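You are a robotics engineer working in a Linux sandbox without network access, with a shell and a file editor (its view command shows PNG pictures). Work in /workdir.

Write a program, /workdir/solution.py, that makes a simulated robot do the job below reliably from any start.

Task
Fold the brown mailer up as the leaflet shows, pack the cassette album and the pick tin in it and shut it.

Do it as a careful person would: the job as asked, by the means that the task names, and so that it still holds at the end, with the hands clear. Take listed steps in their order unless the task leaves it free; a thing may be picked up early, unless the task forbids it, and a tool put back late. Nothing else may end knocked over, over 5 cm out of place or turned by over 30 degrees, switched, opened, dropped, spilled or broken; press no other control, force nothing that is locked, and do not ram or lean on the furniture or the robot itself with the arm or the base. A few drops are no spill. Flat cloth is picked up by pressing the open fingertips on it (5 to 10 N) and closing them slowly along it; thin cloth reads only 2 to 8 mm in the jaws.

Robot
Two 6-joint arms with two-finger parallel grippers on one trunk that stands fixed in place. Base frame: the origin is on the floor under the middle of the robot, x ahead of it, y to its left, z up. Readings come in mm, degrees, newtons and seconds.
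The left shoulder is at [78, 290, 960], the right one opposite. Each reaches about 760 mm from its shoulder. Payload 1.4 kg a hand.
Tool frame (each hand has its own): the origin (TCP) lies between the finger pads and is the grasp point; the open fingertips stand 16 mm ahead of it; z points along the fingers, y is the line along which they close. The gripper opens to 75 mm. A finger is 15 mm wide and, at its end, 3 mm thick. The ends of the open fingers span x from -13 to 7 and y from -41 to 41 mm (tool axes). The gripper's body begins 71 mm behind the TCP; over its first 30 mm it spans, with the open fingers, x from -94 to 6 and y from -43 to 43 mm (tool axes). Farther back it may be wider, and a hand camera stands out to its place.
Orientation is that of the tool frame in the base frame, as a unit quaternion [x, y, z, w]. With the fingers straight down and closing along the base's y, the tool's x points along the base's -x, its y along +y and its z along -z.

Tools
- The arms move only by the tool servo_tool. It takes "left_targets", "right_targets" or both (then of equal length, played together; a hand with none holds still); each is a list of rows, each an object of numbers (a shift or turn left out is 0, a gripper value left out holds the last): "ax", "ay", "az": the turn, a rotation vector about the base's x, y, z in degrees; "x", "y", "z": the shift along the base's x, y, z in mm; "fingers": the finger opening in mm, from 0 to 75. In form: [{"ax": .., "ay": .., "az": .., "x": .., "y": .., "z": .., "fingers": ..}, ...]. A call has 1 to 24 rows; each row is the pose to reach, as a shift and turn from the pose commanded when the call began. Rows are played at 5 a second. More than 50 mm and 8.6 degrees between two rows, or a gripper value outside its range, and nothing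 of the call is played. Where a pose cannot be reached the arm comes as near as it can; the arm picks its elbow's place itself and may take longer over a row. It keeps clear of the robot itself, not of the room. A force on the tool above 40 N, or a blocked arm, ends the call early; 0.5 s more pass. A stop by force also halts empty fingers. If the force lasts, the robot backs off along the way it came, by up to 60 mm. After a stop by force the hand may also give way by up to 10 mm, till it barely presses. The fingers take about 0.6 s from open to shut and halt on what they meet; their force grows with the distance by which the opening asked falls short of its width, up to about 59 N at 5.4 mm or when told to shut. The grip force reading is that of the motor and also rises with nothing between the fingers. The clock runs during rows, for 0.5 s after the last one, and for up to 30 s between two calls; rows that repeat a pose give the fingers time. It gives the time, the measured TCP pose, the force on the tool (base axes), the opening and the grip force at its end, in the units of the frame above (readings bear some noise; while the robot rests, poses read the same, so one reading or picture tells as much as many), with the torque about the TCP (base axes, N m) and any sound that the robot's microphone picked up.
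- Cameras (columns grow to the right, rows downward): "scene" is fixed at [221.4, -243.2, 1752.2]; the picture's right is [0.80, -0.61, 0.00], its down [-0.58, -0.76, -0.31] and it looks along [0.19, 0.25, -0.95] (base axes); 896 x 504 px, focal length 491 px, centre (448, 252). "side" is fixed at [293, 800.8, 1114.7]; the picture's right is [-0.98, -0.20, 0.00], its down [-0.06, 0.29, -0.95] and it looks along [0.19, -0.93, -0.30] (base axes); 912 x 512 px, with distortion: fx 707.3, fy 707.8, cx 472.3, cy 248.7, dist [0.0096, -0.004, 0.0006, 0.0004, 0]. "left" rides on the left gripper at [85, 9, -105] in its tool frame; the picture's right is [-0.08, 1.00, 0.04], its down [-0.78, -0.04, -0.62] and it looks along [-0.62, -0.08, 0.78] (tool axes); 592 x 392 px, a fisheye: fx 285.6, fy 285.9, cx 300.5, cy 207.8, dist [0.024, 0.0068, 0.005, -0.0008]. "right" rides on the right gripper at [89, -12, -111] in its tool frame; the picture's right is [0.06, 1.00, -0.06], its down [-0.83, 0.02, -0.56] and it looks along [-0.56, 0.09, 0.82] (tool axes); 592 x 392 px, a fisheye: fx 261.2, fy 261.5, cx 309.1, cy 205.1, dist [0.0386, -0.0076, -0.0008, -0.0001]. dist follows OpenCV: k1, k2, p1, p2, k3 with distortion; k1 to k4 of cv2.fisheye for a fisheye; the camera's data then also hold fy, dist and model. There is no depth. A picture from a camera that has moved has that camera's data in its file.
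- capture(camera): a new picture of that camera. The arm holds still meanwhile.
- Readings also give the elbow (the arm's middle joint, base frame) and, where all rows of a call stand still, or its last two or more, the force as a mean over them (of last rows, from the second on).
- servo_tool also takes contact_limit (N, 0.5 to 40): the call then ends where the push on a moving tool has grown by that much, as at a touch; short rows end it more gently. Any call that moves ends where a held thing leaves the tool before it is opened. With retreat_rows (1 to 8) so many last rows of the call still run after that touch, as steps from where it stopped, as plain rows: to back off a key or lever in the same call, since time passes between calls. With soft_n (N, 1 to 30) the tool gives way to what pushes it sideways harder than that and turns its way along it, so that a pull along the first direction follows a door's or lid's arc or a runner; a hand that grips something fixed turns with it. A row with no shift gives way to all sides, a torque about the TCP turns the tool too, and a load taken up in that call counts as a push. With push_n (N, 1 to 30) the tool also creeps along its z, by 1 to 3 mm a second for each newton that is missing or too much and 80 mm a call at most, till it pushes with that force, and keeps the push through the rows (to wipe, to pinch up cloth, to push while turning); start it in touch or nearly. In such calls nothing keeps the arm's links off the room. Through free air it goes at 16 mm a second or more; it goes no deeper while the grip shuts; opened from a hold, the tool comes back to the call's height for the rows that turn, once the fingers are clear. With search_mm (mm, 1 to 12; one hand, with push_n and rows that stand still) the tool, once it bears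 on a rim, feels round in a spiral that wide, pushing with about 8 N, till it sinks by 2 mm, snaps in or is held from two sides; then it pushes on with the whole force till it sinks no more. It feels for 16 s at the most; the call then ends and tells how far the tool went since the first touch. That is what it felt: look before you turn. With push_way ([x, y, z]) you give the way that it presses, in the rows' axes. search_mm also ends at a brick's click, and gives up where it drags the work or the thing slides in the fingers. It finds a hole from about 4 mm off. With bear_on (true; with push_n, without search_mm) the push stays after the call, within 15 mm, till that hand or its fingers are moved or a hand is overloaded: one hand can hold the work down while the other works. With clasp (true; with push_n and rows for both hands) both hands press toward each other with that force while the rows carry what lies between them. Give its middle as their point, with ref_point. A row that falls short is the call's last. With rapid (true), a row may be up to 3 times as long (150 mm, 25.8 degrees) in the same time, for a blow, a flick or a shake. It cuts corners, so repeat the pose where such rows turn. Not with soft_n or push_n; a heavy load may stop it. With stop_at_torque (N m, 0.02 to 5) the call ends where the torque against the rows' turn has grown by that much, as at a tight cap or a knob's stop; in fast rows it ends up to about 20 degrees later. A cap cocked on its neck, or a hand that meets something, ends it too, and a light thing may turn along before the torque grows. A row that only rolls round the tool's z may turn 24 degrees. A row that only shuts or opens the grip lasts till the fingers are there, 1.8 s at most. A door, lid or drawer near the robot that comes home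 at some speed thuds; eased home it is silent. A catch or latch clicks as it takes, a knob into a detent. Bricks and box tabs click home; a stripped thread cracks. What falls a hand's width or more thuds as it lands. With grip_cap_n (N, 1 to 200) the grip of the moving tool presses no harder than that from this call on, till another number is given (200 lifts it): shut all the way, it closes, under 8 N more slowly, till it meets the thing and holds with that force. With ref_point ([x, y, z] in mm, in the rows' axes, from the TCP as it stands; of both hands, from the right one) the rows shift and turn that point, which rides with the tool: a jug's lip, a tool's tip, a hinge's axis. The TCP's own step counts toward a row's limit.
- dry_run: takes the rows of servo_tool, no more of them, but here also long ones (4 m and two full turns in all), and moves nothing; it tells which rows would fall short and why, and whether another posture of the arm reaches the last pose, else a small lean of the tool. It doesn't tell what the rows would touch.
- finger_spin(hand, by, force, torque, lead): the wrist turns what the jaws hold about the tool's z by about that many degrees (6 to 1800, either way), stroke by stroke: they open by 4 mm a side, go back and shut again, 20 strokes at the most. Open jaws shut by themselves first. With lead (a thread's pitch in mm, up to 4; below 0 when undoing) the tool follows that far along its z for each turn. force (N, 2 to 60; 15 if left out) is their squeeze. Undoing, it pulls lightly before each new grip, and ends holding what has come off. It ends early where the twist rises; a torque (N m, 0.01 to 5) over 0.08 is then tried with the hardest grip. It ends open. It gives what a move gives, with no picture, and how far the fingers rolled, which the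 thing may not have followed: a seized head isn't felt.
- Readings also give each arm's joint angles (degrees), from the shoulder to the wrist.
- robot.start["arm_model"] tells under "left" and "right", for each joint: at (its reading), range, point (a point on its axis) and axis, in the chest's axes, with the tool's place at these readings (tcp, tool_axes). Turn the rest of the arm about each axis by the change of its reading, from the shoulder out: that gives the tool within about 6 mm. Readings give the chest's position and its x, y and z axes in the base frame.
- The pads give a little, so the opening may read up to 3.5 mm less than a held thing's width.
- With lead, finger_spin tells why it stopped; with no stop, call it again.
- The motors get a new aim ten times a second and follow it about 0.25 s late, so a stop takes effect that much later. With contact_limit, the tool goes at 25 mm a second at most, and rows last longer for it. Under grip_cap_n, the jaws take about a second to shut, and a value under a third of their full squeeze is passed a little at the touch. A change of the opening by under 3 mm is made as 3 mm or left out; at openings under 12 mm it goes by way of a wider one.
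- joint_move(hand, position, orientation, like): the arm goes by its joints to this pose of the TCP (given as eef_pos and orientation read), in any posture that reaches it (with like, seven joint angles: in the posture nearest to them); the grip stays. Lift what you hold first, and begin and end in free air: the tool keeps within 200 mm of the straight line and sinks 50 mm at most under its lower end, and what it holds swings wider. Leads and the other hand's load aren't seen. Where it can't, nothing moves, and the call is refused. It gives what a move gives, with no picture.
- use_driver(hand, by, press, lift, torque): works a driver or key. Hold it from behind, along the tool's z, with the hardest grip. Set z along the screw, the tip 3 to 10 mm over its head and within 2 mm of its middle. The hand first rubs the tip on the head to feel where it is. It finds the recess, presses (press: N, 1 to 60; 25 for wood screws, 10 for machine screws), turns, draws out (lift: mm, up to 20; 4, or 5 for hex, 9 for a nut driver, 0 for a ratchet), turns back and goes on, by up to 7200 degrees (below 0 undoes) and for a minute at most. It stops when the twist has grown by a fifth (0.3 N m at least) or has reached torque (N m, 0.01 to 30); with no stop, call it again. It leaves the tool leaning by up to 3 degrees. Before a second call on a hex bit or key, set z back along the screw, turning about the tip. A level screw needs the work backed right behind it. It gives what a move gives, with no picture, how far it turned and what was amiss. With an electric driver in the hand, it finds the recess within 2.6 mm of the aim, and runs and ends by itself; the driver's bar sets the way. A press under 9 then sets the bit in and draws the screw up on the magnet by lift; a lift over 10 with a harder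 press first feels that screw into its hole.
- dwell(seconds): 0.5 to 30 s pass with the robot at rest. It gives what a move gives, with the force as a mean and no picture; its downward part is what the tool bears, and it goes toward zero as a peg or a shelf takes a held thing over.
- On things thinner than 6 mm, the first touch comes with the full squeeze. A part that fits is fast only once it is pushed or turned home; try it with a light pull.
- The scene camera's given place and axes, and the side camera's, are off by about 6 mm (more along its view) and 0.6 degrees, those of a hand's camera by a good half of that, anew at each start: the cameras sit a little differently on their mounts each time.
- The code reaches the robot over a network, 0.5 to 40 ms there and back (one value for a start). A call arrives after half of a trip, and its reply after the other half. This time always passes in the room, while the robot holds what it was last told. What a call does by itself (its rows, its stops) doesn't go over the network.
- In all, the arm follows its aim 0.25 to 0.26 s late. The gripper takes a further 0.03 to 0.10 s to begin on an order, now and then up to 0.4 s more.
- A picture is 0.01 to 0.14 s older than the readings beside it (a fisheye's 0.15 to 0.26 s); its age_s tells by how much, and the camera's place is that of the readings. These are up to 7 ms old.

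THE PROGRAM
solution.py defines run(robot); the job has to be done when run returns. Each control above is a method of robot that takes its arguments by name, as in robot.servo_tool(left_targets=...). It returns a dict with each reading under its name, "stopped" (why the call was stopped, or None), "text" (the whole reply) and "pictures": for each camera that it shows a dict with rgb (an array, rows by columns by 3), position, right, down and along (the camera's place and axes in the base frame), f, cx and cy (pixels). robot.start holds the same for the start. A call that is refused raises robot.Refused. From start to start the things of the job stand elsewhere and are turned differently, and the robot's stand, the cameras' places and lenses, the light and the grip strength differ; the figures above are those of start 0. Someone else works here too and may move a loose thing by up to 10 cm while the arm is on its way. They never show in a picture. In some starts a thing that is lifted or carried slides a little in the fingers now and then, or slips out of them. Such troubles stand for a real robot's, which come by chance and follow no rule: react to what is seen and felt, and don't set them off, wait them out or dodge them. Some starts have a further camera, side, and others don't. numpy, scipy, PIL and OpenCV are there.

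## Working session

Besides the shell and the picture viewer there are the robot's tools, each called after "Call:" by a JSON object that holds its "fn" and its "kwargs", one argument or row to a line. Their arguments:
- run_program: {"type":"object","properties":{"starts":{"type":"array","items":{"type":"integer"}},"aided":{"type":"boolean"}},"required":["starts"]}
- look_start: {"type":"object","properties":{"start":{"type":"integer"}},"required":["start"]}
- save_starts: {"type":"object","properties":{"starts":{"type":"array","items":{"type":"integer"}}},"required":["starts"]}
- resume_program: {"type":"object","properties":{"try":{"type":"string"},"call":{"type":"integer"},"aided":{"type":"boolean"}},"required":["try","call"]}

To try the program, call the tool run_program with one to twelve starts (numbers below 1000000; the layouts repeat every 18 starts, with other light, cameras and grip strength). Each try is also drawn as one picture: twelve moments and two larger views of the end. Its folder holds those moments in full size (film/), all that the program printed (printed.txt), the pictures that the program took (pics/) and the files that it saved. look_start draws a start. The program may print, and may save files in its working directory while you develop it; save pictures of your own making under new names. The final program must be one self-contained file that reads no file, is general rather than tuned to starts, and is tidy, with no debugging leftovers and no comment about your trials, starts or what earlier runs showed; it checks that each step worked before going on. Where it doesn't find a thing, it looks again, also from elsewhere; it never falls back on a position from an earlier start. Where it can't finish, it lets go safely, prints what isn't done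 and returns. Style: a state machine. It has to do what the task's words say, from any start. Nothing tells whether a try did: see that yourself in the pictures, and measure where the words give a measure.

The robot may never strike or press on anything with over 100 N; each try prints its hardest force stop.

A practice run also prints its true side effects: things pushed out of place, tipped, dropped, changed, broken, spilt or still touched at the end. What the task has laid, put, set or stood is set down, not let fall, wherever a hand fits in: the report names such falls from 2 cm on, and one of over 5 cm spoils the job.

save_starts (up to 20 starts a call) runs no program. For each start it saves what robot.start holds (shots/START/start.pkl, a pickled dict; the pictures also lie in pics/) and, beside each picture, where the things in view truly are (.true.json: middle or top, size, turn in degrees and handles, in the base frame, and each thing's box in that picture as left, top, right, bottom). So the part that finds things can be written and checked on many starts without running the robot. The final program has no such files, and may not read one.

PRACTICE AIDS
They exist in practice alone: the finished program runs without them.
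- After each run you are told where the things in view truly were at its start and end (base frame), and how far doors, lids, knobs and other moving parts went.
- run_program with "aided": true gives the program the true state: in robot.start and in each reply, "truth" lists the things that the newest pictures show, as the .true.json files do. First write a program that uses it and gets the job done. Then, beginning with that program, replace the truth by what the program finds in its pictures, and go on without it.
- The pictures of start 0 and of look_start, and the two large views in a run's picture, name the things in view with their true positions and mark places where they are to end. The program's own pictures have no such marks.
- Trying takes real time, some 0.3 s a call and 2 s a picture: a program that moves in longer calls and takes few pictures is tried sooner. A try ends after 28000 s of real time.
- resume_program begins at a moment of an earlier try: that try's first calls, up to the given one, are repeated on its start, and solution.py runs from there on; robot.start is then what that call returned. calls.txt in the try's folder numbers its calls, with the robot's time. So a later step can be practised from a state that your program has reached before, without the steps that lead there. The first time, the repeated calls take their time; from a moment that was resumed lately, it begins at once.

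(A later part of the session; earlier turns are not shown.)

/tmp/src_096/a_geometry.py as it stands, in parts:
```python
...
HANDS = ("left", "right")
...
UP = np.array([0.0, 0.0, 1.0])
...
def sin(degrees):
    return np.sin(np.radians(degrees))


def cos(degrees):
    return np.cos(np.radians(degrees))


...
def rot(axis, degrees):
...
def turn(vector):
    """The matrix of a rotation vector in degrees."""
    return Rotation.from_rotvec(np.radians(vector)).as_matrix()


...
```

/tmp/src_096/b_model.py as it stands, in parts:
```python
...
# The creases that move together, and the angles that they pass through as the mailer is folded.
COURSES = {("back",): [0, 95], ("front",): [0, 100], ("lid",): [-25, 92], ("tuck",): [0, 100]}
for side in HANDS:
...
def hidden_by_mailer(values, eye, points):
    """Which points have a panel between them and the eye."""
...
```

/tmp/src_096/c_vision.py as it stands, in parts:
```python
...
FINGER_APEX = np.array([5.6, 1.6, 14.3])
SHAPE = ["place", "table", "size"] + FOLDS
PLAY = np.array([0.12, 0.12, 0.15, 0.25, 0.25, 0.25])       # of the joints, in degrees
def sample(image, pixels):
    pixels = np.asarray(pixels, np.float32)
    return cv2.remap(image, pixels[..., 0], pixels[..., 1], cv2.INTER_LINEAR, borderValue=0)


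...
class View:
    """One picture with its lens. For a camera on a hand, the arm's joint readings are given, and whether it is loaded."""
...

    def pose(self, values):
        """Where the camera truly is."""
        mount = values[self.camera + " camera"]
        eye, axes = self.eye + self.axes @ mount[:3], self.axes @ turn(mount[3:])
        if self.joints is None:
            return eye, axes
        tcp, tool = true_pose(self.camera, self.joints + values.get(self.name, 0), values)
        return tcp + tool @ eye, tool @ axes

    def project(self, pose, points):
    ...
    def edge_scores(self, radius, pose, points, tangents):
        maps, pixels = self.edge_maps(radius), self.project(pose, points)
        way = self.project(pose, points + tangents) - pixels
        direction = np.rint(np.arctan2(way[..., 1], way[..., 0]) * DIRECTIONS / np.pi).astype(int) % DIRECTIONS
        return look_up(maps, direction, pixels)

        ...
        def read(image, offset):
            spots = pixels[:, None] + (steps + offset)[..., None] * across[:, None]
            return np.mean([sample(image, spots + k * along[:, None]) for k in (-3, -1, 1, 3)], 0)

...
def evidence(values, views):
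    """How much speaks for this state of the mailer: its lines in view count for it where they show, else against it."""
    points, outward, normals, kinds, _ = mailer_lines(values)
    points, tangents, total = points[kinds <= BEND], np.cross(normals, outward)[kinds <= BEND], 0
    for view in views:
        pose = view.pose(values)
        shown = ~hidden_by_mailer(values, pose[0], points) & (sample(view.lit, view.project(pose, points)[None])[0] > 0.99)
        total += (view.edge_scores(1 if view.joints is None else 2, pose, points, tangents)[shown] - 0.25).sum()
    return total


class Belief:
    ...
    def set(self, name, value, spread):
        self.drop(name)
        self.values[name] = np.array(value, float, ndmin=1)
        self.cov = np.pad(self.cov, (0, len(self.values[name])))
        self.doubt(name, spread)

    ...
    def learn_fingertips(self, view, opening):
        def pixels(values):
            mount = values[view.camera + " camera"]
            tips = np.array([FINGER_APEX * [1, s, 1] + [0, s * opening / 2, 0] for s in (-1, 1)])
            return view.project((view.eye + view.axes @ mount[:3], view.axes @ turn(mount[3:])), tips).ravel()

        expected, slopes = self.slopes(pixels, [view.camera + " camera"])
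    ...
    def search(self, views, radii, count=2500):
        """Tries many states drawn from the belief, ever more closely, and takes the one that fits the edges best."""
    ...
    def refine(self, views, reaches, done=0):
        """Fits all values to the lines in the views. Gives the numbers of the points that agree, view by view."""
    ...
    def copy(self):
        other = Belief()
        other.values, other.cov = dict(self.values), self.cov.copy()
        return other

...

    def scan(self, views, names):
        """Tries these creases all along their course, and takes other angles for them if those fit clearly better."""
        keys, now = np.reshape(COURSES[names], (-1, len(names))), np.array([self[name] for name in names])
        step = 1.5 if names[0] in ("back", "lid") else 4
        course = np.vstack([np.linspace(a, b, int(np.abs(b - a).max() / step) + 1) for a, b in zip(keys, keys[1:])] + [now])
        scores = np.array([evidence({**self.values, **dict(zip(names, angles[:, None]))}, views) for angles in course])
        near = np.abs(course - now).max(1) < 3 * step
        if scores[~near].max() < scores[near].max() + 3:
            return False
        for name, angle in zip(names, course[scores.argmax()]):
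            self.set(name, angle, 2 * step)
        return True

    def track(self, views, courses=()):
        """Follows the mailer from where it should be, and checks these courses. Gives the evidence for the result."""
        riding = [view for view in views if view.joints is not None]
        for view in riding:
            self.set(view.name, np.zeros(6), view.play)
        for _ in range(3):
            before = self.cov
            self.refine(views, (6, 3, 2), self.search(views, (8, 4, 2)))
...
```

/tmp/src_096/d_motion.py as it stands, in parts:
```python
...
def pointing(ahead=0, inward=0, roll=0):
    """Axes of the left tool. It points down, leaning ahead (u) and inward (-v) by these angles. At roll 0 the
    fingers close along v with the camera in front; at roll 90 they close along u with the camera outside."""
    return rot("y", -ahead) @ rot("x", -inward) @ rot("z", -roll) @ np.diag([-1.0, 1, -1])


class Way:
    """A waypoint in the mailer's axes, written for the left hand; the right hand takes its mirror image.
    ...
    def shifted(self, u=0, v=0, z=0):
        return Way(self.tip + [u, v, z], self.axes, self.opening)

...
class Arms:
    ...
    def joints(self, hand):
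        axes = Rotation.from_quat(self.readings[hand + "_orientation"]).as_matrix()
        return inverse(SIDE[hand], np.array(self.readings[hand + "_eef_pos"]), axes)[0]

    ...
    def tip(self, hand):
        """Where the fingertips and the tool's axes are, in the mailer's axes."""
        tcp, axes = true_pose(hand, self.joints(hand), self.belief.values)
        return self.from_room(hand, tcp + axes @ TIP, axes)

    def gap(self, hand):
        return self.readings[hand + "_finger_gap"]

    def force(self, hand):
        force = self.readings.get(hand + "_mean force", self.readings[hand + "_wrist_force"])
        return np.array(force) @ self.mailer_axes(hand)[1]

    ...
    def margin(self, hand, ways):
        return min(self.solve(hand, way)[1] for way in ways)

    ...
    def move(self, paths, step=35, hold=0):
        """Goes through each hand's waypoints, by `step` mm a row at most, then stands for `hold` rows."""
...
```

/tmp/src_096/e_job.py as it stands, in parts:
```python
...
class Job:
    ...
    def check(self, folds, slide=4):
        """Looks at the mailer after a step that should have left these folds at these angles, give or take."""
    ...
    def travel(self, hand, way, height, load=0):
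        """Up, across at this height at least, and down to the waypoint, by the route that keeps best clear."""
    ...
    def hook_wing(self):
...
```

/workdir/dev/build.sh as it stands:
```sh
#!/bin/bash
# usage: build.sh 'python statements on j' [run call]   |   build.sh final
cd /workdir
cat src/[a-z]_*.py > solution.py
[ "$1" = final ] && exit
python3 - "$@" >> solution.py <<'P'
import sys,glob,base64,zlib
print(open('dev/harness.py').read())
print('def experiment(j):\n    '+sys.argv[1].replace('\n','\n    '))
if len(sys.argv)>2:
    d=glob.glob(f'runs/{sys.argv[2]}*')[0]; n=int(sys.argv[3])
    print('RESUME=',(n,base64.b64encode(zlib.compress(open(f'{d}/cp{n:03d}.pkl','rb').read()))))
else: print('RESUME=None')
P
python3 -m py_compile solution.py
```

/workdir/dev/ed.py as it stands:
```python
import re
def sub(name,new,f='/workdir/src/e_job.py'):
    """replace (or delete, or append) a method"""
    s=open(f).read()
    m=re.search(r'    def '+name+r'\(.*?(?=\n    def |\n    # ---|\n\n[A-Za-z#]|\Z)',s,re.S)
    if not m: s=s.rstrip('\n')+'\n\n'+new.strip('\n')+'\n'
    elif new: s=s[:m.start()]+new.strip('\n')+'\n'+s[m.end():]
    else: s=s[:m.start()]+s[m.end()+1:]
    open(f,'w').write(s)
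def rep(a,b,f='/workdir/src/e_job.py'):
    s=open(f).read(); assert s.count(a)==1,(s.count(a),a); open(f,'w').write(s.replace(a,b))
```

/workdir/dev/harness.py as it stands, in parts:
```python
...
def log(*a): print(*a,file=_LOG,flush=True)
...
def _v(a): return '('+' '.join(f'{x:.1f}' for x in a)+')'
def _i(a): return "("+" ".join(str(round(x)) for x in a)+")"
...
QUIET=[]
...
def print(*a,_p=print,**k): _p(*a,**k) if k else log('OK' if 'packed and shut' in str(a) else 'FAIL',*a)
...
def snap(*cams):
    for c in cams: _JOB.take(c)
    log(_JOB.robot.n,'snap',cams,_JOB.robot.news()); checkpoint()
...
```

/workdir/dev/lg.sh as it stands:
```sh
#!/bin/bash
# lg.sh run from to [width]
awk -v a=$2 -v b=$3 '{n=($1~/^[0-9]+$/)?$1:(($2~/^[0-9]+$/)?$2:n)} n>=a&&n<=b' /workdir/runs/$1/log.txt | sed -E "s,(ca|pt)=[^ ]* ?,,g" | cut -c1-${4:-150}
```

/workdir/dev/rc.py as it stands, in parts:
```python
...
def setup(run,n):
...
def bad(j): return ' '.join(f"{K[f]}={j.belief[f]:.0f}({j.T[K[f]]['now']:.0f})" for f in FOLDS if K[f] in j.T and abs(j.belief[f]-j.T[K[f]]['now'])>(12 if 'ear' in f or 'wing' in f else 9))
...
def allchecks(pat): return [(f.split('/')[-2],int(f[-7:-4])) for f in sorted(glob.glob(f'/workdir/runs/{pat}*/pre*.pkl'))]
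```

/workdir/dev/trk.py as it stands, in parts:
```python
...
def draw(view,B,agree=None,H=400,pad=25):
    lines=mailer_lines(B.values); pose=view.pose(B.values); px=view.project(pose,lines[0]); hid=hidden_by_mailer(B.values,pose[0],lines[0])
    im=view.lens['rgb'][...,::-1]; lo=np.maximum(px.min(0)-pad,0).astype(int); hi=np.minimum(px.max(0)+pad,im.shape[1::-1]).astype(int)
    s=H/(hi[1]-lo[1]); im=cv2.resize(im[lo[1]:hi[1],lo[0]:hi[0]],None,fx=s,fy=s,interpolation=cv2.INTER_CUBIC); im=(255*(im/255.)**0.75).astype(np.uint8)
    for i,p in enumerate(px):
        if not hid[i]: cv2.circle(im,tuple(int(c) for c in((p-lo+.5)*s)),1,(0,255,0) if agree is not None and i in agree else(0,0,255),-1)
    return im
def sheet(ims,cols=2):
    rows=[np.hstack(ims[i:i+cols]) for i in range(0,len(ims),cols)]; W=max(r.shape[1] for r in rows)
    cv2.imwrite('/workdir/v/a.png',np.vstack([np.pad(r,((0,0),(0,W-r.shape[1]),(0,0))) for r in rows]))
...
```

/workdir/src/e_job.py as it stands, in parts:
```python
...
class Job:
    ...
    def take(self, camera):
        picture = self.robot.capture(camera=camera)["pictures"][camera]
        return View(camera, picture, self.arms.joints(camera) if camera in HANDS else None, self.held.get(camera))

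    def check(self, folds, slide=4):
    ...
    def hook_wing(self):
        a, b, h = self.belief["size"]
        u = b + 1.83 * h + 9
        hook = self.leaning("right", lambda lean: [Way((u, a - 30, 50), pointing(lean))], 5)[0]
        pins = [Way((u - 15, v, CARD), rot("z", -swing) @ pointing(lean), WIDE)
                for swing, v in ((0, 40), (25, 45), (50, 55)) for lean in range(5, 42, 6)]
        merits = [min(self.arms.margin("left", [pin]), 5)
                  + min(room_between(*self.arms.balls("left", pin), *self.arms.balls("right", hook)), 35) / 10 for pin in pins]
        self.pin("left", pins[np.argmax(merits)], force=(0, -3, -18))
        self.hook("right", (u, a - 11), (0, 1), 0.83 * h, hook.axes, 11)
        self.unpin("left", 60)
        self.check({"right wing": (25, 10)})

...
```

View /workdir/v/a.png

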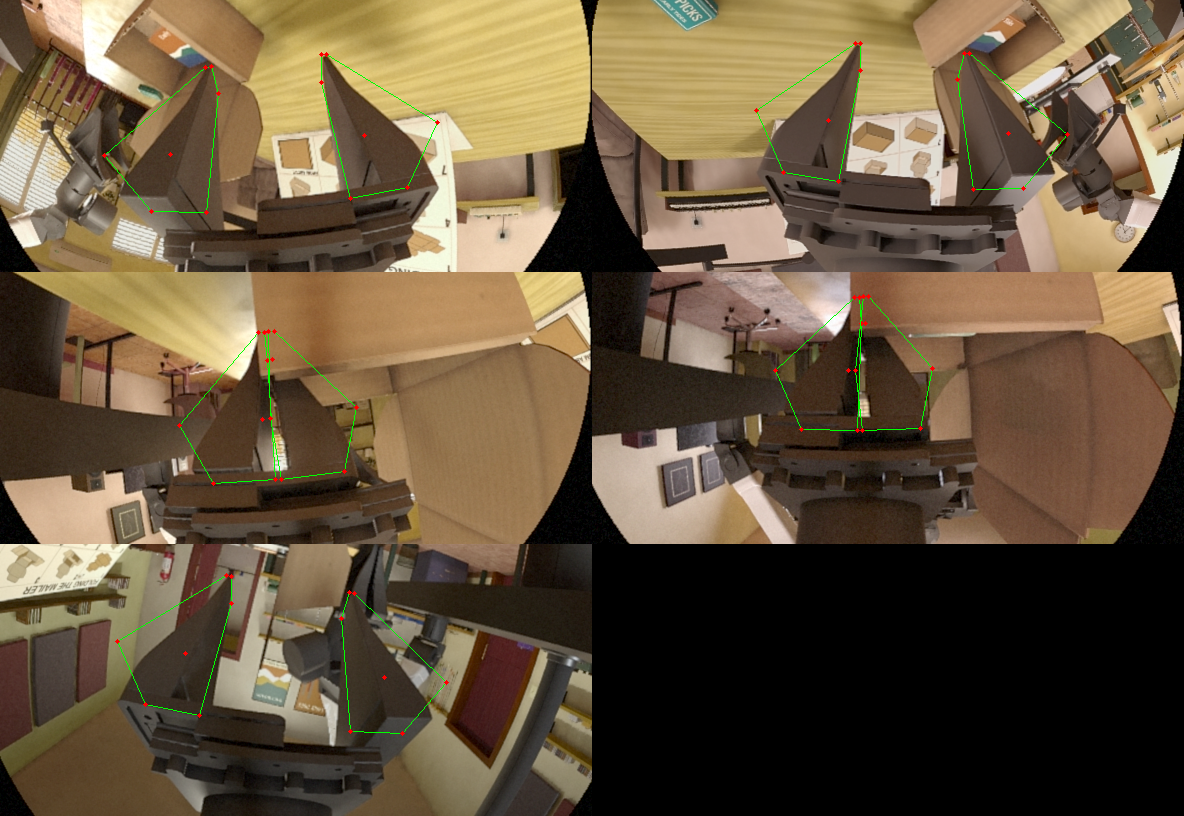

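```bash
cd /workdir && sed -i "s#^    s=open(f).read()#    f=f if f[0]=='/' else '/workdir/src/'+f; s=open(f).read()#" dev/ed.py && python3 - <<'P'
from dev.ed import *
rep('''    def pose(self, values):
        """Where the camera truly is."""
        mount = values[self.camera + " camera"]
        eye, axes = self.eye + self.axes @ mount[:3], self.axes @ turn(mount[3:])
''','''    def mounted(self, values):
        """Where the camera truly sits on its mount."""
        mount = values[self.camera + " camera"]
        return self.eye + self.axes @ mount[:3], self.axes @ turn(mount[3:])

    def hide_hand(self, values, opening):
        """Leaves the camera's own hand out of the picture."""
        for corners in (PALM, *((FINGER + [0, opening / 2, 0]) * [1, s, 1] for s in (-1, 1))):
            cv2.fillConvexPoly(self.lit, cv2.convexHull(self.project(self.mounted(values), corners).astype(np.int32)), 0)

    def pose(self, values):
        """Where the camera truly is in the room."""
        eye, axes = self.mounted(values)
''','c_vision.py')
rep('''            mount = values[view.camera + " camera"]
            tips = np.array([FINGER_APEX * [1, s, 1] + [0, s * opening / 2, 0] for s in (-1, 1)])
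            return view.project((view.eye + view.axes @ mount[:3], view.axes @ turn(mount[3:])), tips).ravel()
''','''            tips = np.array([(FINGER_APEX + [0, opening / 2, 0]) * [1, s, 1] for s in (-1, 1)])
            return view.project(view.mounted(values), tips).ravel()
''','c_vision.py')
rep('''SHAPE = [''','''FINGER = np.array([(6, 0, 15), (6, 3, 15), (-13, 0, 15), (6, 0, -58), (6, 28, -58), (-35, 0, -66), (-35, 28, -66)])
PALM = np.array([(x, y, z) for x in (-94, -10) for y in (-50, 0, 50) for z in (-62, -150)])
SHAPE = [''','c_vision.py')
rep('''        return View(camera, picture, self.arms.joints(camera) if camera in HANDS else None, self.held.get(camera))
''','''        if camera not in HANDS:
            return View(camera, picture)
        view = View(camera, picture, self.arms.joints(camera), self.held[camera])
        view.hide_hand(self.belief.values, self.arms.gap(camera))
        return view
''')
P
dev/build.sh 'j.run()'; python3 - <<'P'
from dev.rc import *
ims=[]
for run,n in (('096_start30',322),('096_start31',371)):
    j,f,s=setup(run,n)
    for h in HANDS:
        v=j.views[h]; im=np.ascontiguousarray((255*(v.lens['rgb'][...,::-1]/255.)**0.7).astype(np.uint8))
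        v.lit[:]=1; v.hide_hand(j.belief.values,j.ds[h]['arms'][h][1])
        cv2.drawContours(im,cv2.findContours((v.lit<0.5).astype(np.uint8),1,1)[0],-1,(0,255,0),1); ims.append(im[120:])
cv2.imwrite('v/a.png',cv2.resize(np.vstack([np.hstack(ims[i:i+2]) for i in range(0,len(ims),2)]),None,fx=.75,fy=.75,interpolation=cv2.INTER_AREA))
P
```

```text
(no output)
```

View /workdir/v/a.png

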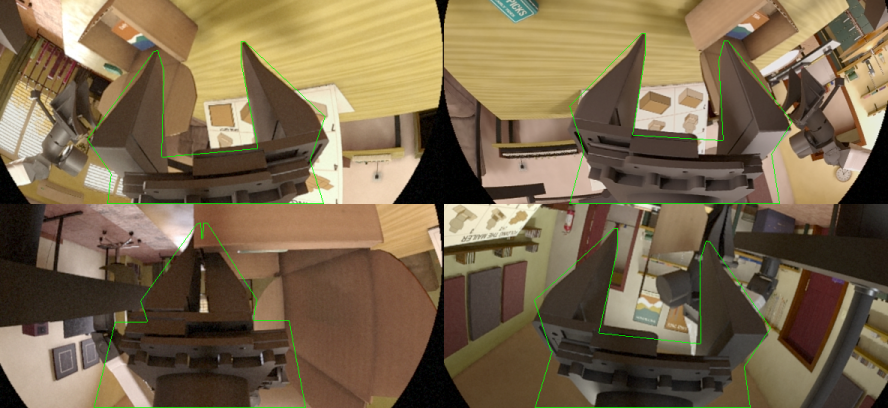

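```bash
cd /workdir && cat > dev/bads.py <<'P'
from dev.rc import *
for run,n in (('096_start19',87),('096_start19',102),('096_start19',113),('096_start30',322),('096_start30',394),('096_start30',411),('096_start30',420),('096_start31',371),('093_start17',57),('093_start8',362),('093_start5',419)):
    j,f,s=setup(run,n); t=time.process_time()
    try: fit=j.check(f,s)
    except Failed: fit=-99
    print(run,n,round(fit),bad(j),f'{time.process_time()-t:.0f}s')
P
python3 -m dev.bads
```

```text
096_start19 87 55 L=2(-25) 4s
096_start19 102 59 B=48(66) L=1(-27) rlw=16(28) 4s
096_start19 113 65  4s
096_start30 322 96  3s
096_start30 394 98 T=81(-1) 3s
096_start30 411 83 lwt=80(94) liw=99(86) rwt=80(94) riw=99(86) 8s
096_start30 420 54 L=90(16) T=96(-4) lwt=80(94) liw=99(86) rwt=80(94) riw=99(86) 14s
096_start31 371 52 rlw=63(87) 5s
093_start17 57 33  2s
093_start8 362 67 rlw=47(32) 1s
093_start5 419 90 rlw=74(89) rwt=80(94) riw=99(85) 3s
```

```bash
cd /workdir && python3 - <<'P'
from dev.rc import *
ims=[]
for run,n,name,rng in (('096_start19',87,'lid',range(-32,9,4)),('096_start31',371,'right wing',range(55,100,4)),('096_start30',420,'lid',[8,12,14,16,18,20,24,60,80,90]),('096_start30',394,'tuck',[-8,-4,0,4,60,70,80])):
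    j,f,s=setup(run,n); j.check(f,s); vs=list(j.views.values())
    print(run,n,name,round(j.belief['back'],1),j.T['B']['now'],round(j.belief['lid'],1),j.T['L']['now'],' '.join(f"{t}:{[round(float(evidence({**j.belief.values,name:np.array([t*1.])},[v]))) for v in vs]}".replace(' ','') for t in rng))
    if len(ims)<6: ims+=[draw(v,j.belief,None,300) for v in vs]
sheet(ims,3)
P
```

```text
096_start19 87 lid 78.2 73.7 1.7 -25.4 -32:[4,16,48] -28:[9,16,25] -24:[3,3,20] -20:[-3,-1,26] -16:[-3,1,16] -12:[-1,2,13] -8:[1,-1,13] -4:[3,0,14] 0:[5,10,36] 4:[5,3,28] 8:[4,6,14]
096_start31 371 right wing 89.9 90.5 0.3 3.7 55:[-10,21,18] 59:[-10,20,19] 63:[-10,20,23] 67:[-10,20,25] 71:[-10,19,24] 75:[-10,19,20] 79:[-10,19,19] 83:[-10,19,20] 87:[-10,20,20] 91:[-10,20,19] 95:[-10,20,17] 99:[-8,20,17]
096_start30 420 lid 90.5 91.2 89.6 16.5 8:[12,-19,7] 12:[20,-11,11] 14:[21,-5,19] 16:[23,2,16] 18:[19,-5,13] 20:[10,-13,8] 24:[10,-19,6] 60:[10,-11,13] 80:[10,-7,14] 90:[19,4,24]
096_start30 394 tuck 90.1 89.6 -1.3 -1.3 -8:[36,29,36] -4:[36,29,37] 0:[36,29,32] 4:[36,29,23] 60:[36,29,25] 70:[36,29,26] 80:[37,30,29]
```

View /workdir/v/a.png

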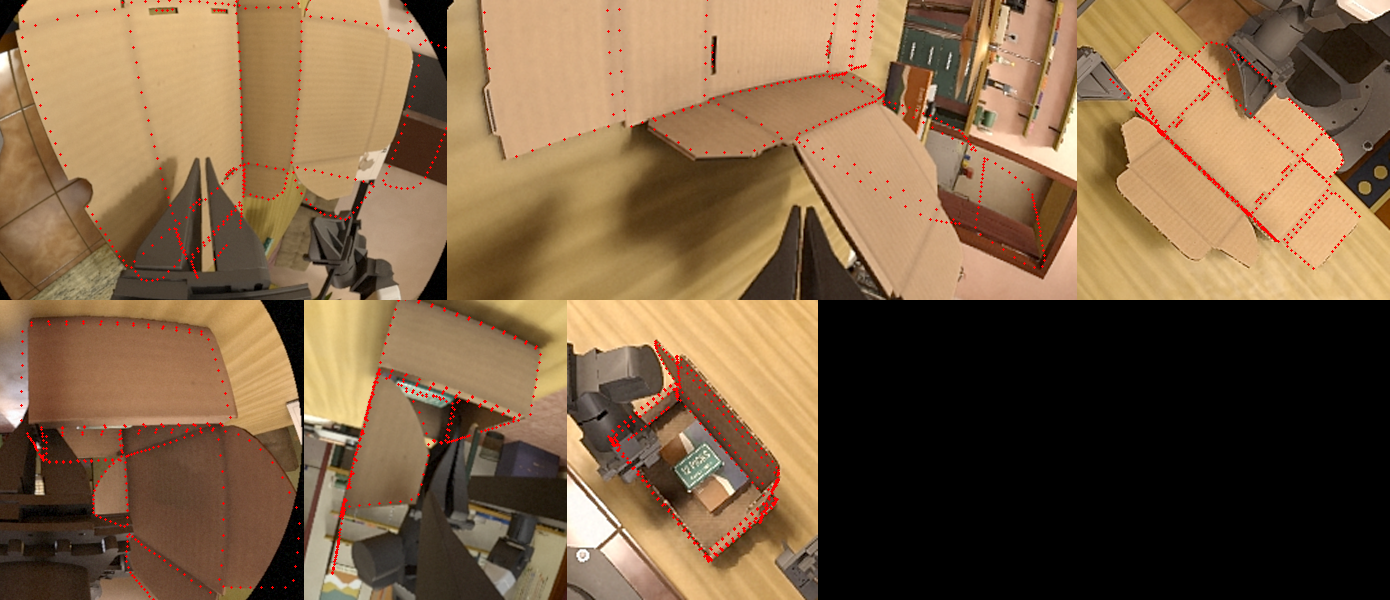

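```bash
cd /workdir && python3 - <<'P'
from dev.ed import *
rep('("lid",): [-25, 92]','("lid",): [-42, 92]','b_model.py')
rep('("tuck",): [0, 100]','("tuck",): [-8, 100]','b_model.py')
rep('''        shown = ~hidden_by_mailer(values, pose[0], points) & (sample(view.lit, view.project(pose, points)[None])[0] > 0.99)
        total += (view.edge_scores(1 if view.joints is None else 2, pose, points, tangents)[shown] - 0.25).sum()
''','''        pixels = view.project(pose, points)
        shown = ~hidden_by_mailer(values, pose[0], points) & (sample(view.lit, pixels[None])[0] > 0.99)
        crowd = np.maximum(1 - cdist(pixels[shown], pixels[shown]) / 3.5, 0).sum(1)
        total += ((view.edge_scores(1 if view.joints is None else 2, pose, points, tangents)[shown] - 0.25) / crowd).sum()
''','c_vision.py')
sub('scan','''
    def scan(self, views, names):
        """Tries these creases all along their course, and takes other angles for them if those fit clearly better."""
        keys, now = np.reshape(COURSES[names], (-1, len(names))), np.array([self[name] for name in names])
        step = 1.5 if names[0] in ("back", "lid") else 4
        course = np.vstack([np.linspace(a, b, int(np.abs(b - a).max() / step) + 1) for a, b in zip(keys, keys[1:])] + [now])
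        scores = np.array([evidence({**self.values, **dict(zip(names, angles[:, None]))}, views) for angles in course])
        near = np.abs(course - now).max(1) < 3 * step
        if scores[~near].max() < scores[near].max() - 12:
            return False
        rival = self.copy()
        for name, angle in zip(names, course[~near][scores[~near].argmax()]):
            rival.set(name, angle, 2 * step)
        cov = rival.cov
        rival.refine(views, (6, 3, 2))
        if evidence(rival.values, views) < scores[near].max() + 3:
            return False
        self.values, self.cov = rival.values, cov
        return True
''','c_vision.py')
P
cat > dev/rall.py <<'P'
import sys
from dev.rc import *
from multiprocessing import Pool
def one(a):
    j,f,s=setup(*a); t=time.process_time()
    try: fit=j.check(f,s)
    except Failed: fit=-99
    j.T={k:v for k,v in j.T.items() if v['n']>a[1]-3 or k=='T'}
    d=np.abs(j.belief['place']-j.post['place'])
    return a,fit,bad(j)+(f' place{d.round()}' if (d>[4,4,2]).any() else ''),time.process_time()-t
if __name__=='__main__':
    R=Pool(2).map(one,allchecks(sys.argv[1]),8)
    print(len(R),'fit pct',np.percentile([r[1] for r in R],[0,1,5,25,50]).round(),'time',np.percentile([r[3] for r in R],[50,95,100]).round())
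    print(' | '.join(f'{a[0][:3]} {a[0][9:]} {a[1]} {fit:.0f} {b}' for a,fit,b,_ in R if b))
P
dev/build.sh 'j.run()'; head -8 dev/clr.py; python3 -m dev.bads
```

```text
"""offline clearance tool: from dev.clr import *"""
import glob,json,pickle,copy,sys
exec(''.join(open(f).read() for f in sorted(glob.glob('/workdir/src/[a-z]_*.py'))))
np.set_printoptions(precision=1,suppress=True,linewidth=200)
class Fake:
    class Refused(Exception): pass
    start=pickle.load(open('/workdir/shots/0/start.pkl','rb'))
def job(place=(375,0,0),size=(96,59,57.5),table=740):
096_start19 87 90  8s
096_start19 102 62 B=47(66) L=0(-27) 5s
096_start19 113 77  8s
096_start30 322 75  4s
096_start30 394 74 T=81(-1) 5s
096_start30 411 59 lwt=80(94) liw=99(86) rwt=80(94) riw=99(86) 12s
096_start30 420 44 L=90(16) T=96(-4) lwt=80(94) liw=99(86) rwt=80(94) riw=99(86) 20s
096_start31 371 33  3s
093_start17 57 32  2s
093_start8 362 48 rlw=47(32) 1s
093_start5 419 60 rlw=74(89) rwt=80(94) riw=99(85) 3s
```

```bash
cd /workdir && (nohup python3 -m dev.rall '09[36]' > /tmp/rall.txt 2>&1 &) ; python3 - <<'P'
import glob,re,pickle
for d in sorted(glob.glob('/workdir/runs/09[136]_start*')):
    L=open(d+'/log.txt').read().split('\n'); out=[]
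    for i,l in enumerate(L):
        if 'STATE HOOK_WING' in l:
            k=next((m for m in range(i+1,len(L)) if 'STATE' in L[m]),len(L)); hs=[x for x in L[i:k] if ' hook r' in x]
            if len(hs)<4: continue
            g=lambda x:re.search(r'r\((\S+) (\S+) (\S+)\) g\S+ e\((\S+) (\S+) (\S+)\) F\((\S+) (\S+) (\S+)\)',x).groups()
            a,b,c=g(hs[-4]),g(hs[-3]),g(hs[-2]); ok='HOOK_WING' not in L[k] if k<len(L) else False
            out.append(f"{'OK' if ok else '--'} n{len(hs)-3} v{a[1]}z{a[2]}>v{b[1]}z{b[2]}F{b[6]},{b[7]},{b[8]}")
    print(d.split('/')[-1].replace('_start',' '),' | '.join(out[:4]))
P
```

```text
091 1 OK n6 v113z1>v103z3F-4,8,5
091 11 -- n6 v110z1>v103z2F1,7,8 | -- n5 v110z1>v103z2F1,7,9 | OK n4 v111z1>v104z3F-1,6,7
091 4 -- n9 v128z2>v116z3F0,7,2 | OK n5 v123z1>v114z2F-2,8,0
091 6 -- n6 v116z2>v110z3F-4,8,10 | OK n6 v117z2>v107z4F-4,8,3
091 7 OK n6 v120z0>v112z1F0,9,6
091 9 -- n7 v123z2>v113z3F-1,8,7 | OK n7 v125z2>v114z4F-2,7,5
093 10 -- n9 v130z-2>v102z4F-1,2,1 | -- n2 v115z0>v104z4F-4,7,3 | OK n2 v113z0>v102z4F-5,9,3
093 14 OK n6 v124z1>v116z1F-3,7,4
093 17 OK n5 v117z1>v109z2F0,6,6
093 4 -- n4 v123z1>v116z2F-3,7,1 | OK n5 v123z1>v114z2F-2,8,3
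093 5 -- n4 v113z1>v107z2F-1,7,4 | OK n6 v116z0>v107z2F-2,7,5
093 8 -- n4 v120z1>v112z5F-4,9,0 | OK n6 v121z2>v111z3F-1,6,1
096 18 -- n6 v119z1>v111z2F-4,8,7 | OK n5 v117z1>v109z2F-5,8,3
096 19 OK n6 v115z1>v108z2F-2,6,11
096 20 -- n4 v114z1>v108z2F1,5,4 | OK n5 v114z0>v106z2F0,6,5
096 21 OK n5 v117z1>v111z2F1,6,8
096 24 -- n4 v106z1>v98z4F0,7,4 | -- n3 v103z1>v97z4F0,6,0 | -- n3 v104z1>v97z4F-4,9,0 | -- n4 v105z1>v98z3F-5,9,4
096 25 OK n5 v122z1>v114z1F-4,6,4
096 27 OK n6 v124z1>v115z2F-5,7,1
096 29 OK n6 v111z2>v102z3F0,6,2
096 30 -- n6 v116z2>v108z3F-1,8,9 | OK n6 v116z2>v108z3F0,8,8
096 31 -- n5 v123z1>v113z4F-2,6,6 | OK n5 v121z2>v113z3F-4,7,4
096 33 OK n5 v118z2>v109z4F-4,7,7
096 34 -- n6 v120z0>v113z1F-3,8,5 | OK n7 v120z1>v112z2F1,8,5
```

```bash
cd /workdir && dev/lg.sh 096_start24 38 52 130 && cat > /tmp/exp.py <<'P'
QUIET.append(1)
def hook(hand, hinge, out, length, axes0, push0, opening=40, top=60):
    hinge0, out = np.array([*hinge, 0.0]), np.array([*out, 0.0]); A=j.arms
    for rep_ in range(2):
      for tilt,push,down,keep,op in ((7,11,6,0,40),(7,11,6,4,40),(18,11,6,0,40),(18,11,9,4,40),(30,11,6,2,40),(7,7,6,0,40),(18,7,6,0,40),(30,7,6,0,40),(7,16,9,3,40)):
        hinge=hinge0.copy()
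        finger, axes = np.sign(axes0[:, 1] @ out), turn(tilt * np.cross(UP, out)) @ axes0
        def at(radius, rise, push=0, down=0):
            return Way(hinge + radius * (out * cos(rise) + UP * sin(rise)), axes, op, finger, -push * out - down * UP)
        j.travel(hand, at(length +5, 0).shifted(z=12), 25)
        A.move({hand:[at(length+5,0),at(length+5,0,0,3)]},4,hold=1); p0=A.tip(hand)[0]-at(length,0).tip
        hinge += (p0[2]-0.5)*UP
        A.move({hand: [at(length, 0, 0, 4), at(length, 0, 4, down), at(length, 0, push, down), at(length, 0, push, (down+keep)/2), at(length, 0, push,keep)]}, 3, hold=2)
        p1=A.tip(hand)[0]-at(length,0).tip; F=A.force(hand); ax=A.tip(hand)[1][:,2]
        A.move({hand: [at(length, 12, push-1)]}, 3, hold=2); p2=A.tip(hand)[0]-at(length,0).tip
        w=j.robot.T['rlw']
        log(j.robot.n,(tilt,push,down,keep),_v(p0[1:]),_v(p1[1:]),'F',_i(F),f'tilt{-ax[1]*57:.0f}',_v(p2[1:]),'wing',w['now'],w['n']==j.robot.n,f'M{A.margin(hand,[at(length,0)]):.0f}',j.robot.T['bm']['centre'][1])
        A.move({hand: [at(length+8, 10)]}, 8)
    raise SystemExit
j.hook=hook
j.hook_wing()
P
dev/build.sh "$(cat /tmp/exp.py)" 096_start24 38
```

```text
38 THING tin (439 -330 745 -1 0 62 41 15) fit 0.46 0.76 e(-3 -5 -2) tilt 0
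38 STATE HOOK_WING t=72
39 travel l(160 53 15) g75 e(-2 -2 0) F(0 0 1)  
40 pin l(156 55 0) g75 e(-5 0 -3) F(-9 4 27)  bm=[357,89,749]-94/0
41 travel r(178 96 20) g40 e(2 1 2) F(-1 0 1)  
44 SEE 42 e(0 0 0)  |  |  2s
45 hook r(174 98 3) g40 e(-3 4 1) F(-3 1 9)  bm=[358,89,749]-94/0
46 hook r(175 100 3) g40 e(-1 3 1) F(-2 1 10)  
47 hook r(175 102 3) g40 e(-1 3 1) F(-3 2 10)  
48 hook r(174 106 1) g40 e(-3 4 -1) F(-1 0 8)  
49 hook r(174 98 4) g41 e(-2 -6 3) F(0 7 4)  
50 hook r(180 63 49) g40 e(4 -17 7) F(-2 2 0)  
51 hook r(175 110 40) g40 e(-1 0 -2) F(2 -1 -1)  
52 unpin l(162 56 62) g75 e(6 0 1) F(0 0 -1)  
```

Call:
{"fn": "resume_program", "kwargs": {
  "try": "096_start24",
  "call": 38,
  "aided": true
}}

```text
start 24: the program crashed; ended at 75 s after 2 calls; force stops 0; side effects: none; picture: runs/097_start24/film.png
truly, at the start (base frame, mm): brown mailer middle [357.0, 89.0, 749.0], turned -93.0 degrees; cassette album middle [508.0, 390.0, 781.0], turned -86.0 degrees; brown mailer inside top [361.0, 89.0, 750.0], turned -93.0 degrees; pick tin middle [443.0, -272.0, 755.0], turned -27.0 degrees; brown mailer right inner wall middle [346.0, -90.0, 749.0], turned to 0.0 degrees (shut 90.0, open 0.0); brown mailer right wall top middle [348.0, -59.0, 749.0], turned to 0.0 degrees (shut 90.0, open 0.0); brown mailer right outer wall middle [350.0, -28.0, 749.0], turned to 0.0 degrees (shut 90.0, open 0.0); brown mailer right front ear middle [261.0, -18.0, 749.0], turned to -0.0 degrees (shut 90.0, open 0.0); brown mailer right back ear middle [440.0, -29.0, 749.0], turned to 0.0 degrees (shut 90.0, open 0.0); brown mailer front wall middle [266.0, 94.0, 749.0], turned to 0.0 degrees (shut 90.0, open 0.0); brown mailer back wall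 middle [448.0, 83.0, 749.0], turned to -0.0 degrees (shut 90.0, open 0.0); brown mailer right lid wing middle [532.0, -20.0, 749.0], turned to 0.0 degrees (shut 90.0, open 0.0); brown mailer lid middle [537.0, 78.0, 749.0], turned to -0.0 degrees (shut 90.0, open 0.0); brown mailer left outer wall middle [364.0, 206.0, 749.0], turned to 0.0 degrees (shut 90.0, open 0.0); brown mailer left front ear middle [274.0, 207.0, 749.0], turned to -0.0 degrees (shut 90.0, open 0.0); brown mailer left back ear middle [453.0, 196.0, 749.0], turned to 0.0 degrees (shut 90.0, open 0.0)
truly, at the end (base frame, mm): brown mailer middle [357.0, 89.0, 749.0], turned -93.0 degrees; cassette album middle [508.0, 390.0, 781.0], turned -86.0 degrees; brown mailer inside top [361.0, 89.0, 750.0], turned -93.0 degrees; pick tin middle [442.0, -325.0, 755.0], turned 1.0 degrees; brown mailer left lid wing middle [544.0, 176.0, 749.0], turned to 0.0 degrees (shut 90.0, open 0.0); brown mailer lid middle [537.0, 78.0, 749.0], turned to -0.0 degrees (shut 90.0, open 0.0); brown mailer left back ear middle [453.0, 196.0, 749.0], turned to 0.0 degrees (shut 90.0, open 0.0); brown mailer back wall middle [448.0, 83.0, 749.0], turned to -0.0 degrees (shut 90.0, open 0.0); brown mailer tuck flap middle [623.0, 73.0, 749.0], turned to -0.0 degrees (shut 90.0, open 0.0); brown mailer right lid wing middle [532.0, -20.0, 749.0], turned to 0.0 degrees (shut 90.0, open 0.0); brown mailer left outer wall middle [364.0, 206.0, 749.0], turned to 0.0 degrees (shut 90.0, open 0.0); brown mailer left wall top middle [366.0, 237.0, 749.0], turned to 0.0 degrees (shut 90.0, open 0.0); brown mailer right back ear middle [440.0, -29.0, 749.0], turned to 0.0 degrees (shut 90.0, open 0.0); brown mailer left inner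 wall middle [368.0, 268.0, 749.0], turned to 0.0 degrees (shut 90.0, open 0.0); brown mailer right outer wall middle [350.0, -28.0, 749.0], turned to 0.0 degrees (shut 90.0, open 0.0); brown mailer left front ear middle [274.0, 207.0, 749.0], turned to -0.0 degrees (shut 90.0, open 0.0)
truly, parts that move: brown mailer right inner wall turns from 90 (shut) to 0 (open) degrees: 0 at the start, 0 to 0 on the way, 0 at the end; brown mailer right wall top turns from 90 (shut) to 0 (open) degrees: 0 at the start, 0 to 0 on the way, 0 at the end; brown mailer right outer wall turns from 90 (shut) to 0 (open) degrees: 0 at the start, 0 to 0 on the way, 0 at the end; brown mailer right front ear turns from 90 (shut) to 0 (open) degrees: -0 at the start, -0 to -0 on the way, -0 at the end; brown mailer right back ear turns from 90 (shut) to 0 (open) degrees: 0 at the start, 0 to 0 on the way, 0 at the end; brown mailer front wall turns from 90 (shut) to 0 (open) degrees: 0 at the start, 0 to 0 on the way, 0 at the end; brown mailer back wall turns from 90 (shut) to 0 (open) degrees: -0 at the start, -0 to -0 on the way, -0 at the end; brown mailer right lid wing turns from 90 (shut) to 0 (open) degrees: 0 at the start, 0 to 0 on the way, 0 at the end
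Traceback (most recent call last):
  File "solution.py", line 1852, in run
    try: experiment(j)
         ~~~~~~~~~~^^^
  File "solution.py", line 1879, in experiment
    j.hook_wing()
    ~~~~~~~~~~~^^
  File "solution.py", line 1137, in hook_wing
    self.pin("left", pins[np.argmax(merits)], force=(0, -3, -18))
    ~~~~~~~~^^^^^^^^^^^^^^^^^^^^^^^^^^^^^^^^^^^^^^^^^^^^^^^^^^^^^
  File "solution.py", line 1042, in pin
    self.travel(hand, way.shifted(z=12), height)
    ~~~~~~~~~~~^^^^^^^^^^^^^^^^^^^^^^^^^^^^^^^^^
  File "solution.py", line 1016, in travel
    self.arms.move({hand: best[1:]}, hold=3)
    ~~~~~~~~~~~~~~^^^^^^^^^^^^^^^^^^^^^^^^^^
  File "solution.py", line 1804, in _m
    checkpoint()
    ~~~~~~~~~~^^
  File "solution.py", line 1840, in checkpoint
    pickle.dump(st,open(f'cp{j.robot.n:03d}.pkl','wb'))
    ~~~~~~~~~~~^^^^^^^^^^^^^^^^^^^^^^^^^^^^^^^^^^^^^^^^
AttributeError: Can't get local object 'experiment.<locals>.hook'

During handling of the above exception, another exception occurred:

Traceback (most recent call last):
  File "solution.py", line 1855, in run
    import traceback; log(' | '.join(l.strip()[:150] for l in traceback.format_exc().split('\n')[-9:] if not l.startswith('    '))); snap('side' if 'side' in robot.start['pictures'] else 'scene')
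                                                                                                                                     ~~~~^^^^^^^^^^^^^^^^^^^^^^^^^^^^^^^^^^^^^^^^^^^^^^^^^^^^^^^^^^
  File "solution.py", line 1843, in snap
    log(_JOB.robot.n,'snap',cams,_JOB.robot.news()); checkpoint()
                                                     ~~~~~~~~~~^^
  File "solution.py", line 1840, in checkpoint
    pickle.dump(st,open(f'cp{j.robot.n:03d}.pkl','wb'))
    ~~~~~~~~~~~^^^^^^^^^^^^^^^^^^^^^^^^^^^^^^^^^^^^^^^^
AttributeError: Can't get local object 'experiment.<locals>.hook'
```

```bash
cd /workdir && sed -i 's/^j.hook=hook/Job.hook=staticmethod(hook)/' /tmp/exp.py && dev/build.sh "$(cat /tmp/exp.py)" 096_start24 38
```

```text
(no output)
```

Call:
{"fn": "resume_program", "kwargs": {
  "try": "096_start24",
  "call": 38,
  "aided": true
}}

```text
start 24: the program ran to its end; ended at 249 s after 92 calls; force stops 0; side effects: order lid is still touched; order left dust is still touched; picture: runs/098_start24/film.png
truly, at the start (base frame, mm): brown mailer middle [357.0, 89.0, 749.0], turned -93.0 degrees; cassette album middle [508.0, 390.0, 781.0], turned -86.0 degrees; brown mailer inside top [361.0, 89.0, 750.0], turned -93.0 degrees; pick tin middle [443.0, -272.0, 755.0], turned -27.0 degrees; brown mailer right inner wall middle [346.0, -90.0, 749.0], turned to 0.0 degrees (shut 90.0, open 0.0); brown mailer right wall top middle [348.0, -59.0, 749.0], turned to 0.0 degrees (shut 90.0, open 0.0); brown mailer right outer wall middle [350.0, -28.0, 749.0], turned to 0.0 degrees (shut 90.0, open 0.0); brown mailer right front ear middle [261.0, -18.0, 749.0], turned to -0.0 degrees (shut 90.0, open 0.0); brown mailer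 right back ear middle [440.0, -29.0, 749.0], turned to 0.0 degrees (shut 90.0, open 0.0); brown mailer front wall middle [266.0, 94.0, 749.0], turned to 0.0 degrees (shut 90.0, open 0.0); brown mailer back wall middle [448.0, 83.0, 749.0], turned to -0.0 degrees (shut 90.0, open 0.0); brown mailer right lid wing middle [532.0, -20.0, 749.0], turned to 0.0 degrees (shut 90.0, open 0.0); brown mailer lid middle [537.0, 78.0, 749.0], turned to -0.0 degrees (shut 90.0, open 0.0); brown mailer left outer wall middle [364.0, 206.0, 749.0], turned to 0.0 degrees (shut 90.0, open 0.0); brown mailer left front ear middle [274.0, 207.0, 749.0], turned to -0.0 degrees (shut 90.0, open 0.0); brown mailer left back ear middle [453.0, 196.0, 749.0], turned to 0.0 degrees (shut 90.0, open 0.0)
truly, at the end (base frame, mm): brown mailer middle [359.0, 89.0, 749.0], turned -93.0 degrees; cassette album middle [508.0, 390.0, 781.0], turned -86.0 degrees; brown mailer inside top [363.0, 88.0, 750.0], turned -93.0 degrees; pick tin middle [442.0, -325.0, 755.0], turned 1.0 degrees; brown mailer right lid wing middle [534.0, -19.0, 749.0], turned to -0.0 degrees (shut 90.0, open 0.0); brown mailer left lid wing middle [545.0, 176.0, 749.0], turned to 0.0 degrees (shut 90.0, open 0.0); brown mailer lid middle [539.0, 78.0, 749.0], turned to 0.0 degrees (shut 90.0, open 0.0); brown mailer left back ear middle [455.0, 196.0, 749.0], turned to 0.1 degrees (shut 90.0, open 0.0); brown mailer right back ear middle [442.0, -29.0, 749.0], turned to -0.0 degrees (shut 90.0, open 0.0); brown mailer back wall middle [450.0, 83.0, 749.0], turned to -0.0 degrees (shut 90.0, open 0.0); brown mailer tuck flap middle [624.0, 73.0, 749.0], turned to 0.0 degrees (shut 90.0, open 0.0); brown mailer left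 outer wall middle [365.0, 205.0, 749.0], turned to 0.0 degrees (shut 90.0, open 0.0); brown mailer right outer wall middle [352.0, -28.0, 749.0], turned to -0.0 degrees (shut 90.0, open 0.0); brown mailer right wall top middle [350.0, -59.0, 749.0], turned to -0.0 degrees (shut 90.0, open 0.0); brown mailer left wall top middle [367.0, 237.0, 749.0], turned to -0.0 degrees (shut 90.0, open 0.0); brown mailer right inner wall middle [348.0, -90.0, 749.0], turned to -0.0 degrees (shut 90.0, open 0.0)
truly, parts that move: brown mailer right inner wall turns from 90 (shut) to 0 (open) degrees: 0 at the start, 0 to 0 on the way, -0 at the end; brown mailer right wall top turns from 90 (shut) to 0 (open) degrees: 0 at the start, 0 to 0 on the way, -0 at the end; brown mailer right outer wall turns from 90 (shut) to 0 (open) degrees: 0 at the start, 0 to 0 on the way, -0 at the end; brown mailer right front ear turns from 90 (shut) to 0 (open) degrees: -0 at the start, -0 to -0 on the way, -0 at the end; brown mailer right back ear turns from 90 (shut) to 0 (open) degrees: 0 at the start, 0 to 0 on the way, -0 at the end; brown mailer front wall turns from 90 (shut) to 0 (open) degrees: 0 at the start, 0 to 0 on the way, 0 at the end; brown mailer back wall turns from 90 (shut) to 0 (open) degrees: -0 at the start, -0 to -0 on the way, -0 at the end; brown mailer right lid wing turns from 90 (shut) to 0 (open) degrees: 0 at the start, 0 to 0.7 on the way, -0 at the end
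```

```bash
cd /workdir && cat runs/098_start24/log.txt | cut -c1-150; cat /tmp/rall.txt
```

```text
44 (7, 11, 6, 0) (8.1 -0.8) (-5.5 2.8) F (0 7 2) tilt7 (-31.2 20.2) wing -0.0 True M62 89.0
49 (7, 11, 6, 4) (7.1 -0.7) (-5.4 1.6) F (0 8 4) tilt7 (-33.3 21.2) wing -0.0 True M62 89.0
54 (18, 11, 6, 0) (4.5 -0.6) (-5.7 2.8) F (-3 10 2) tilt16 (-32.8 24.0) wing -0.0 True M67 89.0
59 (18, 11, 9, 4) (7.5 -0.4) (-5.3 1.6) F (-3 10 8) tilt17 (-28.7 21.9) wing -0.0 True M67 89.0
64 (30, 11, 6, 2) (3.9 0.2) (-5.6 2.4) F (-2 9 6) tilt26 (-26.3 25.6) wing 0.2 True M69 89.0
69 (7, 7, 6, 0) (9.1 -0.5) (-4.2 2.0) F (1 4 4) tilt7 (-19.4 17.0) wing 0.4 True M62 89.0
74 (18, 7, 6, 0) (3.4 -0.1) (-4.8 1.9) F (-2 6 3) tilt16 (-21.6 19.8) wing 0.1 True M67 89.0
79 (30, 7, 6, 0) (4.8 0.3) (-4.2 2.0) F (-1 6 4) tilt26 (-17.4 18.9) wing 0.7 True M69 89.0
84 (7, 16, 9, 3) (8.7 -0.6) (-7.7 2.6) F (-2 12 1) tilt7 (-48.5 27.3) wing -0.0 True M62 89.0
89 (7, 11, 6, 0) (6.8 -1.0) (-6.0 2.5) F (-2 9 2) tilt7 (-33.8 19.4) wing -0.0 True M62 89.0
94 (7, 11, 6, 4) (6.1 -0.5) (-6.2 1.7) F (0 8 5) tilt7 (-34.6 21.4) wing -0.0 True M62 89.0
99 (18, 11, 6, 0) (3.5 -0.2) (-6.1 2.4) F (-3 10 3) tilt16 (-31.6 22.2) wing -0.0 True M67 89.0
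104 (18, 11, 9, 4) (7.5 0.2) (-5.4 2.2) F (-3 8 3) tilt16 (-30.7 26.3) wing 0.1 True M67 89.0
109 (30, 11, 6, 2) (3.7 -0.0) (-5.4 2.4) F (-3 11 9) tilt26 (-26.6 25.6) wing -0.0 True M69 89.0
114 (7, 7, 6, 0) (8.8 -0.6) (-4.5 2.5) F (-1 4 3) tilt7 (-18.7 16.2) wing 0.0 True M62 89.0
119 (18, 7, 6, 0) (4.1 -0.2) (-4.7 2.6) F (-3 7 4) tilt16 (-20.1 18.1) wing -0.0 True M67 89.0
124 (30, 7, 6, 0) (4.2 0.3) (-4.7 2.3) F (-2 6 2) tilt26 (-18.2 20.3) wing 0.4 True M69 89.0
129 (7, 16, 9, 3) (10.4 -0.7) (-8.9 3.1) F (-2 10 5) tilt8 (-48.9 28.7) wing -0.0 True M62 89.0
END bm=[359,89,749]-93/0 ca=[508,390,781]-86/0 pt=[442,-325,755]1/0
```

```bash
cd /workdir && cat > /tmp/exp.py <<'P'
QUIET.append(1)
def hook(hand, hinge, out, length, axes0, push0, opening=40, top=60):
    hinge0, out = np.array([*hinge, 0.0]), np.array([*out, 0.0]); A=j.arms
    for tilt,push,lean,du,swing in ((7,8,5,0,0),(7,8,5,22,0),(7,8,-8,15,0),(7,8,18,15,0),(7,8,30,15,0),(7,8,5,15,12),(7,8,5,15,-12),(0,8,5,15,0),(45,6,5,15,0),(7,5,5,15,0)):
        hinge=hinge0+[du,0,0]; axes0=rot('z',swing)@pointing(lean)
        finger, axes = np.sign(axes0[:, 1] @ out), turn(tilt * np.cross(UP, out)) @ axes0
        def at(radius, rise, push=0, down=0):
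            return Way(hinge + radius * (out * cos(rise) + UP * sin(rise)), axes, 40, finger, -push * out - down * UP)
        j.travel(hand, at(length +5, 0).shifted(z=12), 25)
        A.move({hand:[at(length+5,0),at(length+5,0,0,3)]},4,hold=1); p0=A.tip(hand)[0]-at(length,0).tip
        hinge += (p0[2]-0.5)*UP
        A.move({hand: [at(length, 0, 0, 4), at(length, 0, 4, 6), at(length, 0, push, 6)]}, 3, hold=1)
        o=f'{j.robot.n} {(tilt,push,lean,du,swing)} {_v(p0[1:])}'
        def note():
            p=A.tip(hand)[0]-at(length,0).tip; F=A.force(hand); return f" | {p[1]:.1f},{p[2]:.1f} F{F[1]:.0f},{F[2]:.0f} w{j.robot.T['rlw']['now']}",p[1]<-12 or j.robot.T['rlw']['now']>4
        o+=note()[0]
        if du==0: snap('left','right')
        for rise in (0,2,4,6,8,11,14):
            A.move({hand: [at(length, rise, push)]}, 3, hold=1); t,end=note(); o+=t
            if end: break
        log(o)
        A.move({hand: [at(length+8, 10)]}, 8)
    raise SystemExit
Job.hook=staticmethod(hook)
j.hook_wing()
P
dev/build.sh "$(cat /tmp/exp.py)" 096_start24 38
```

```text
(no output)
```

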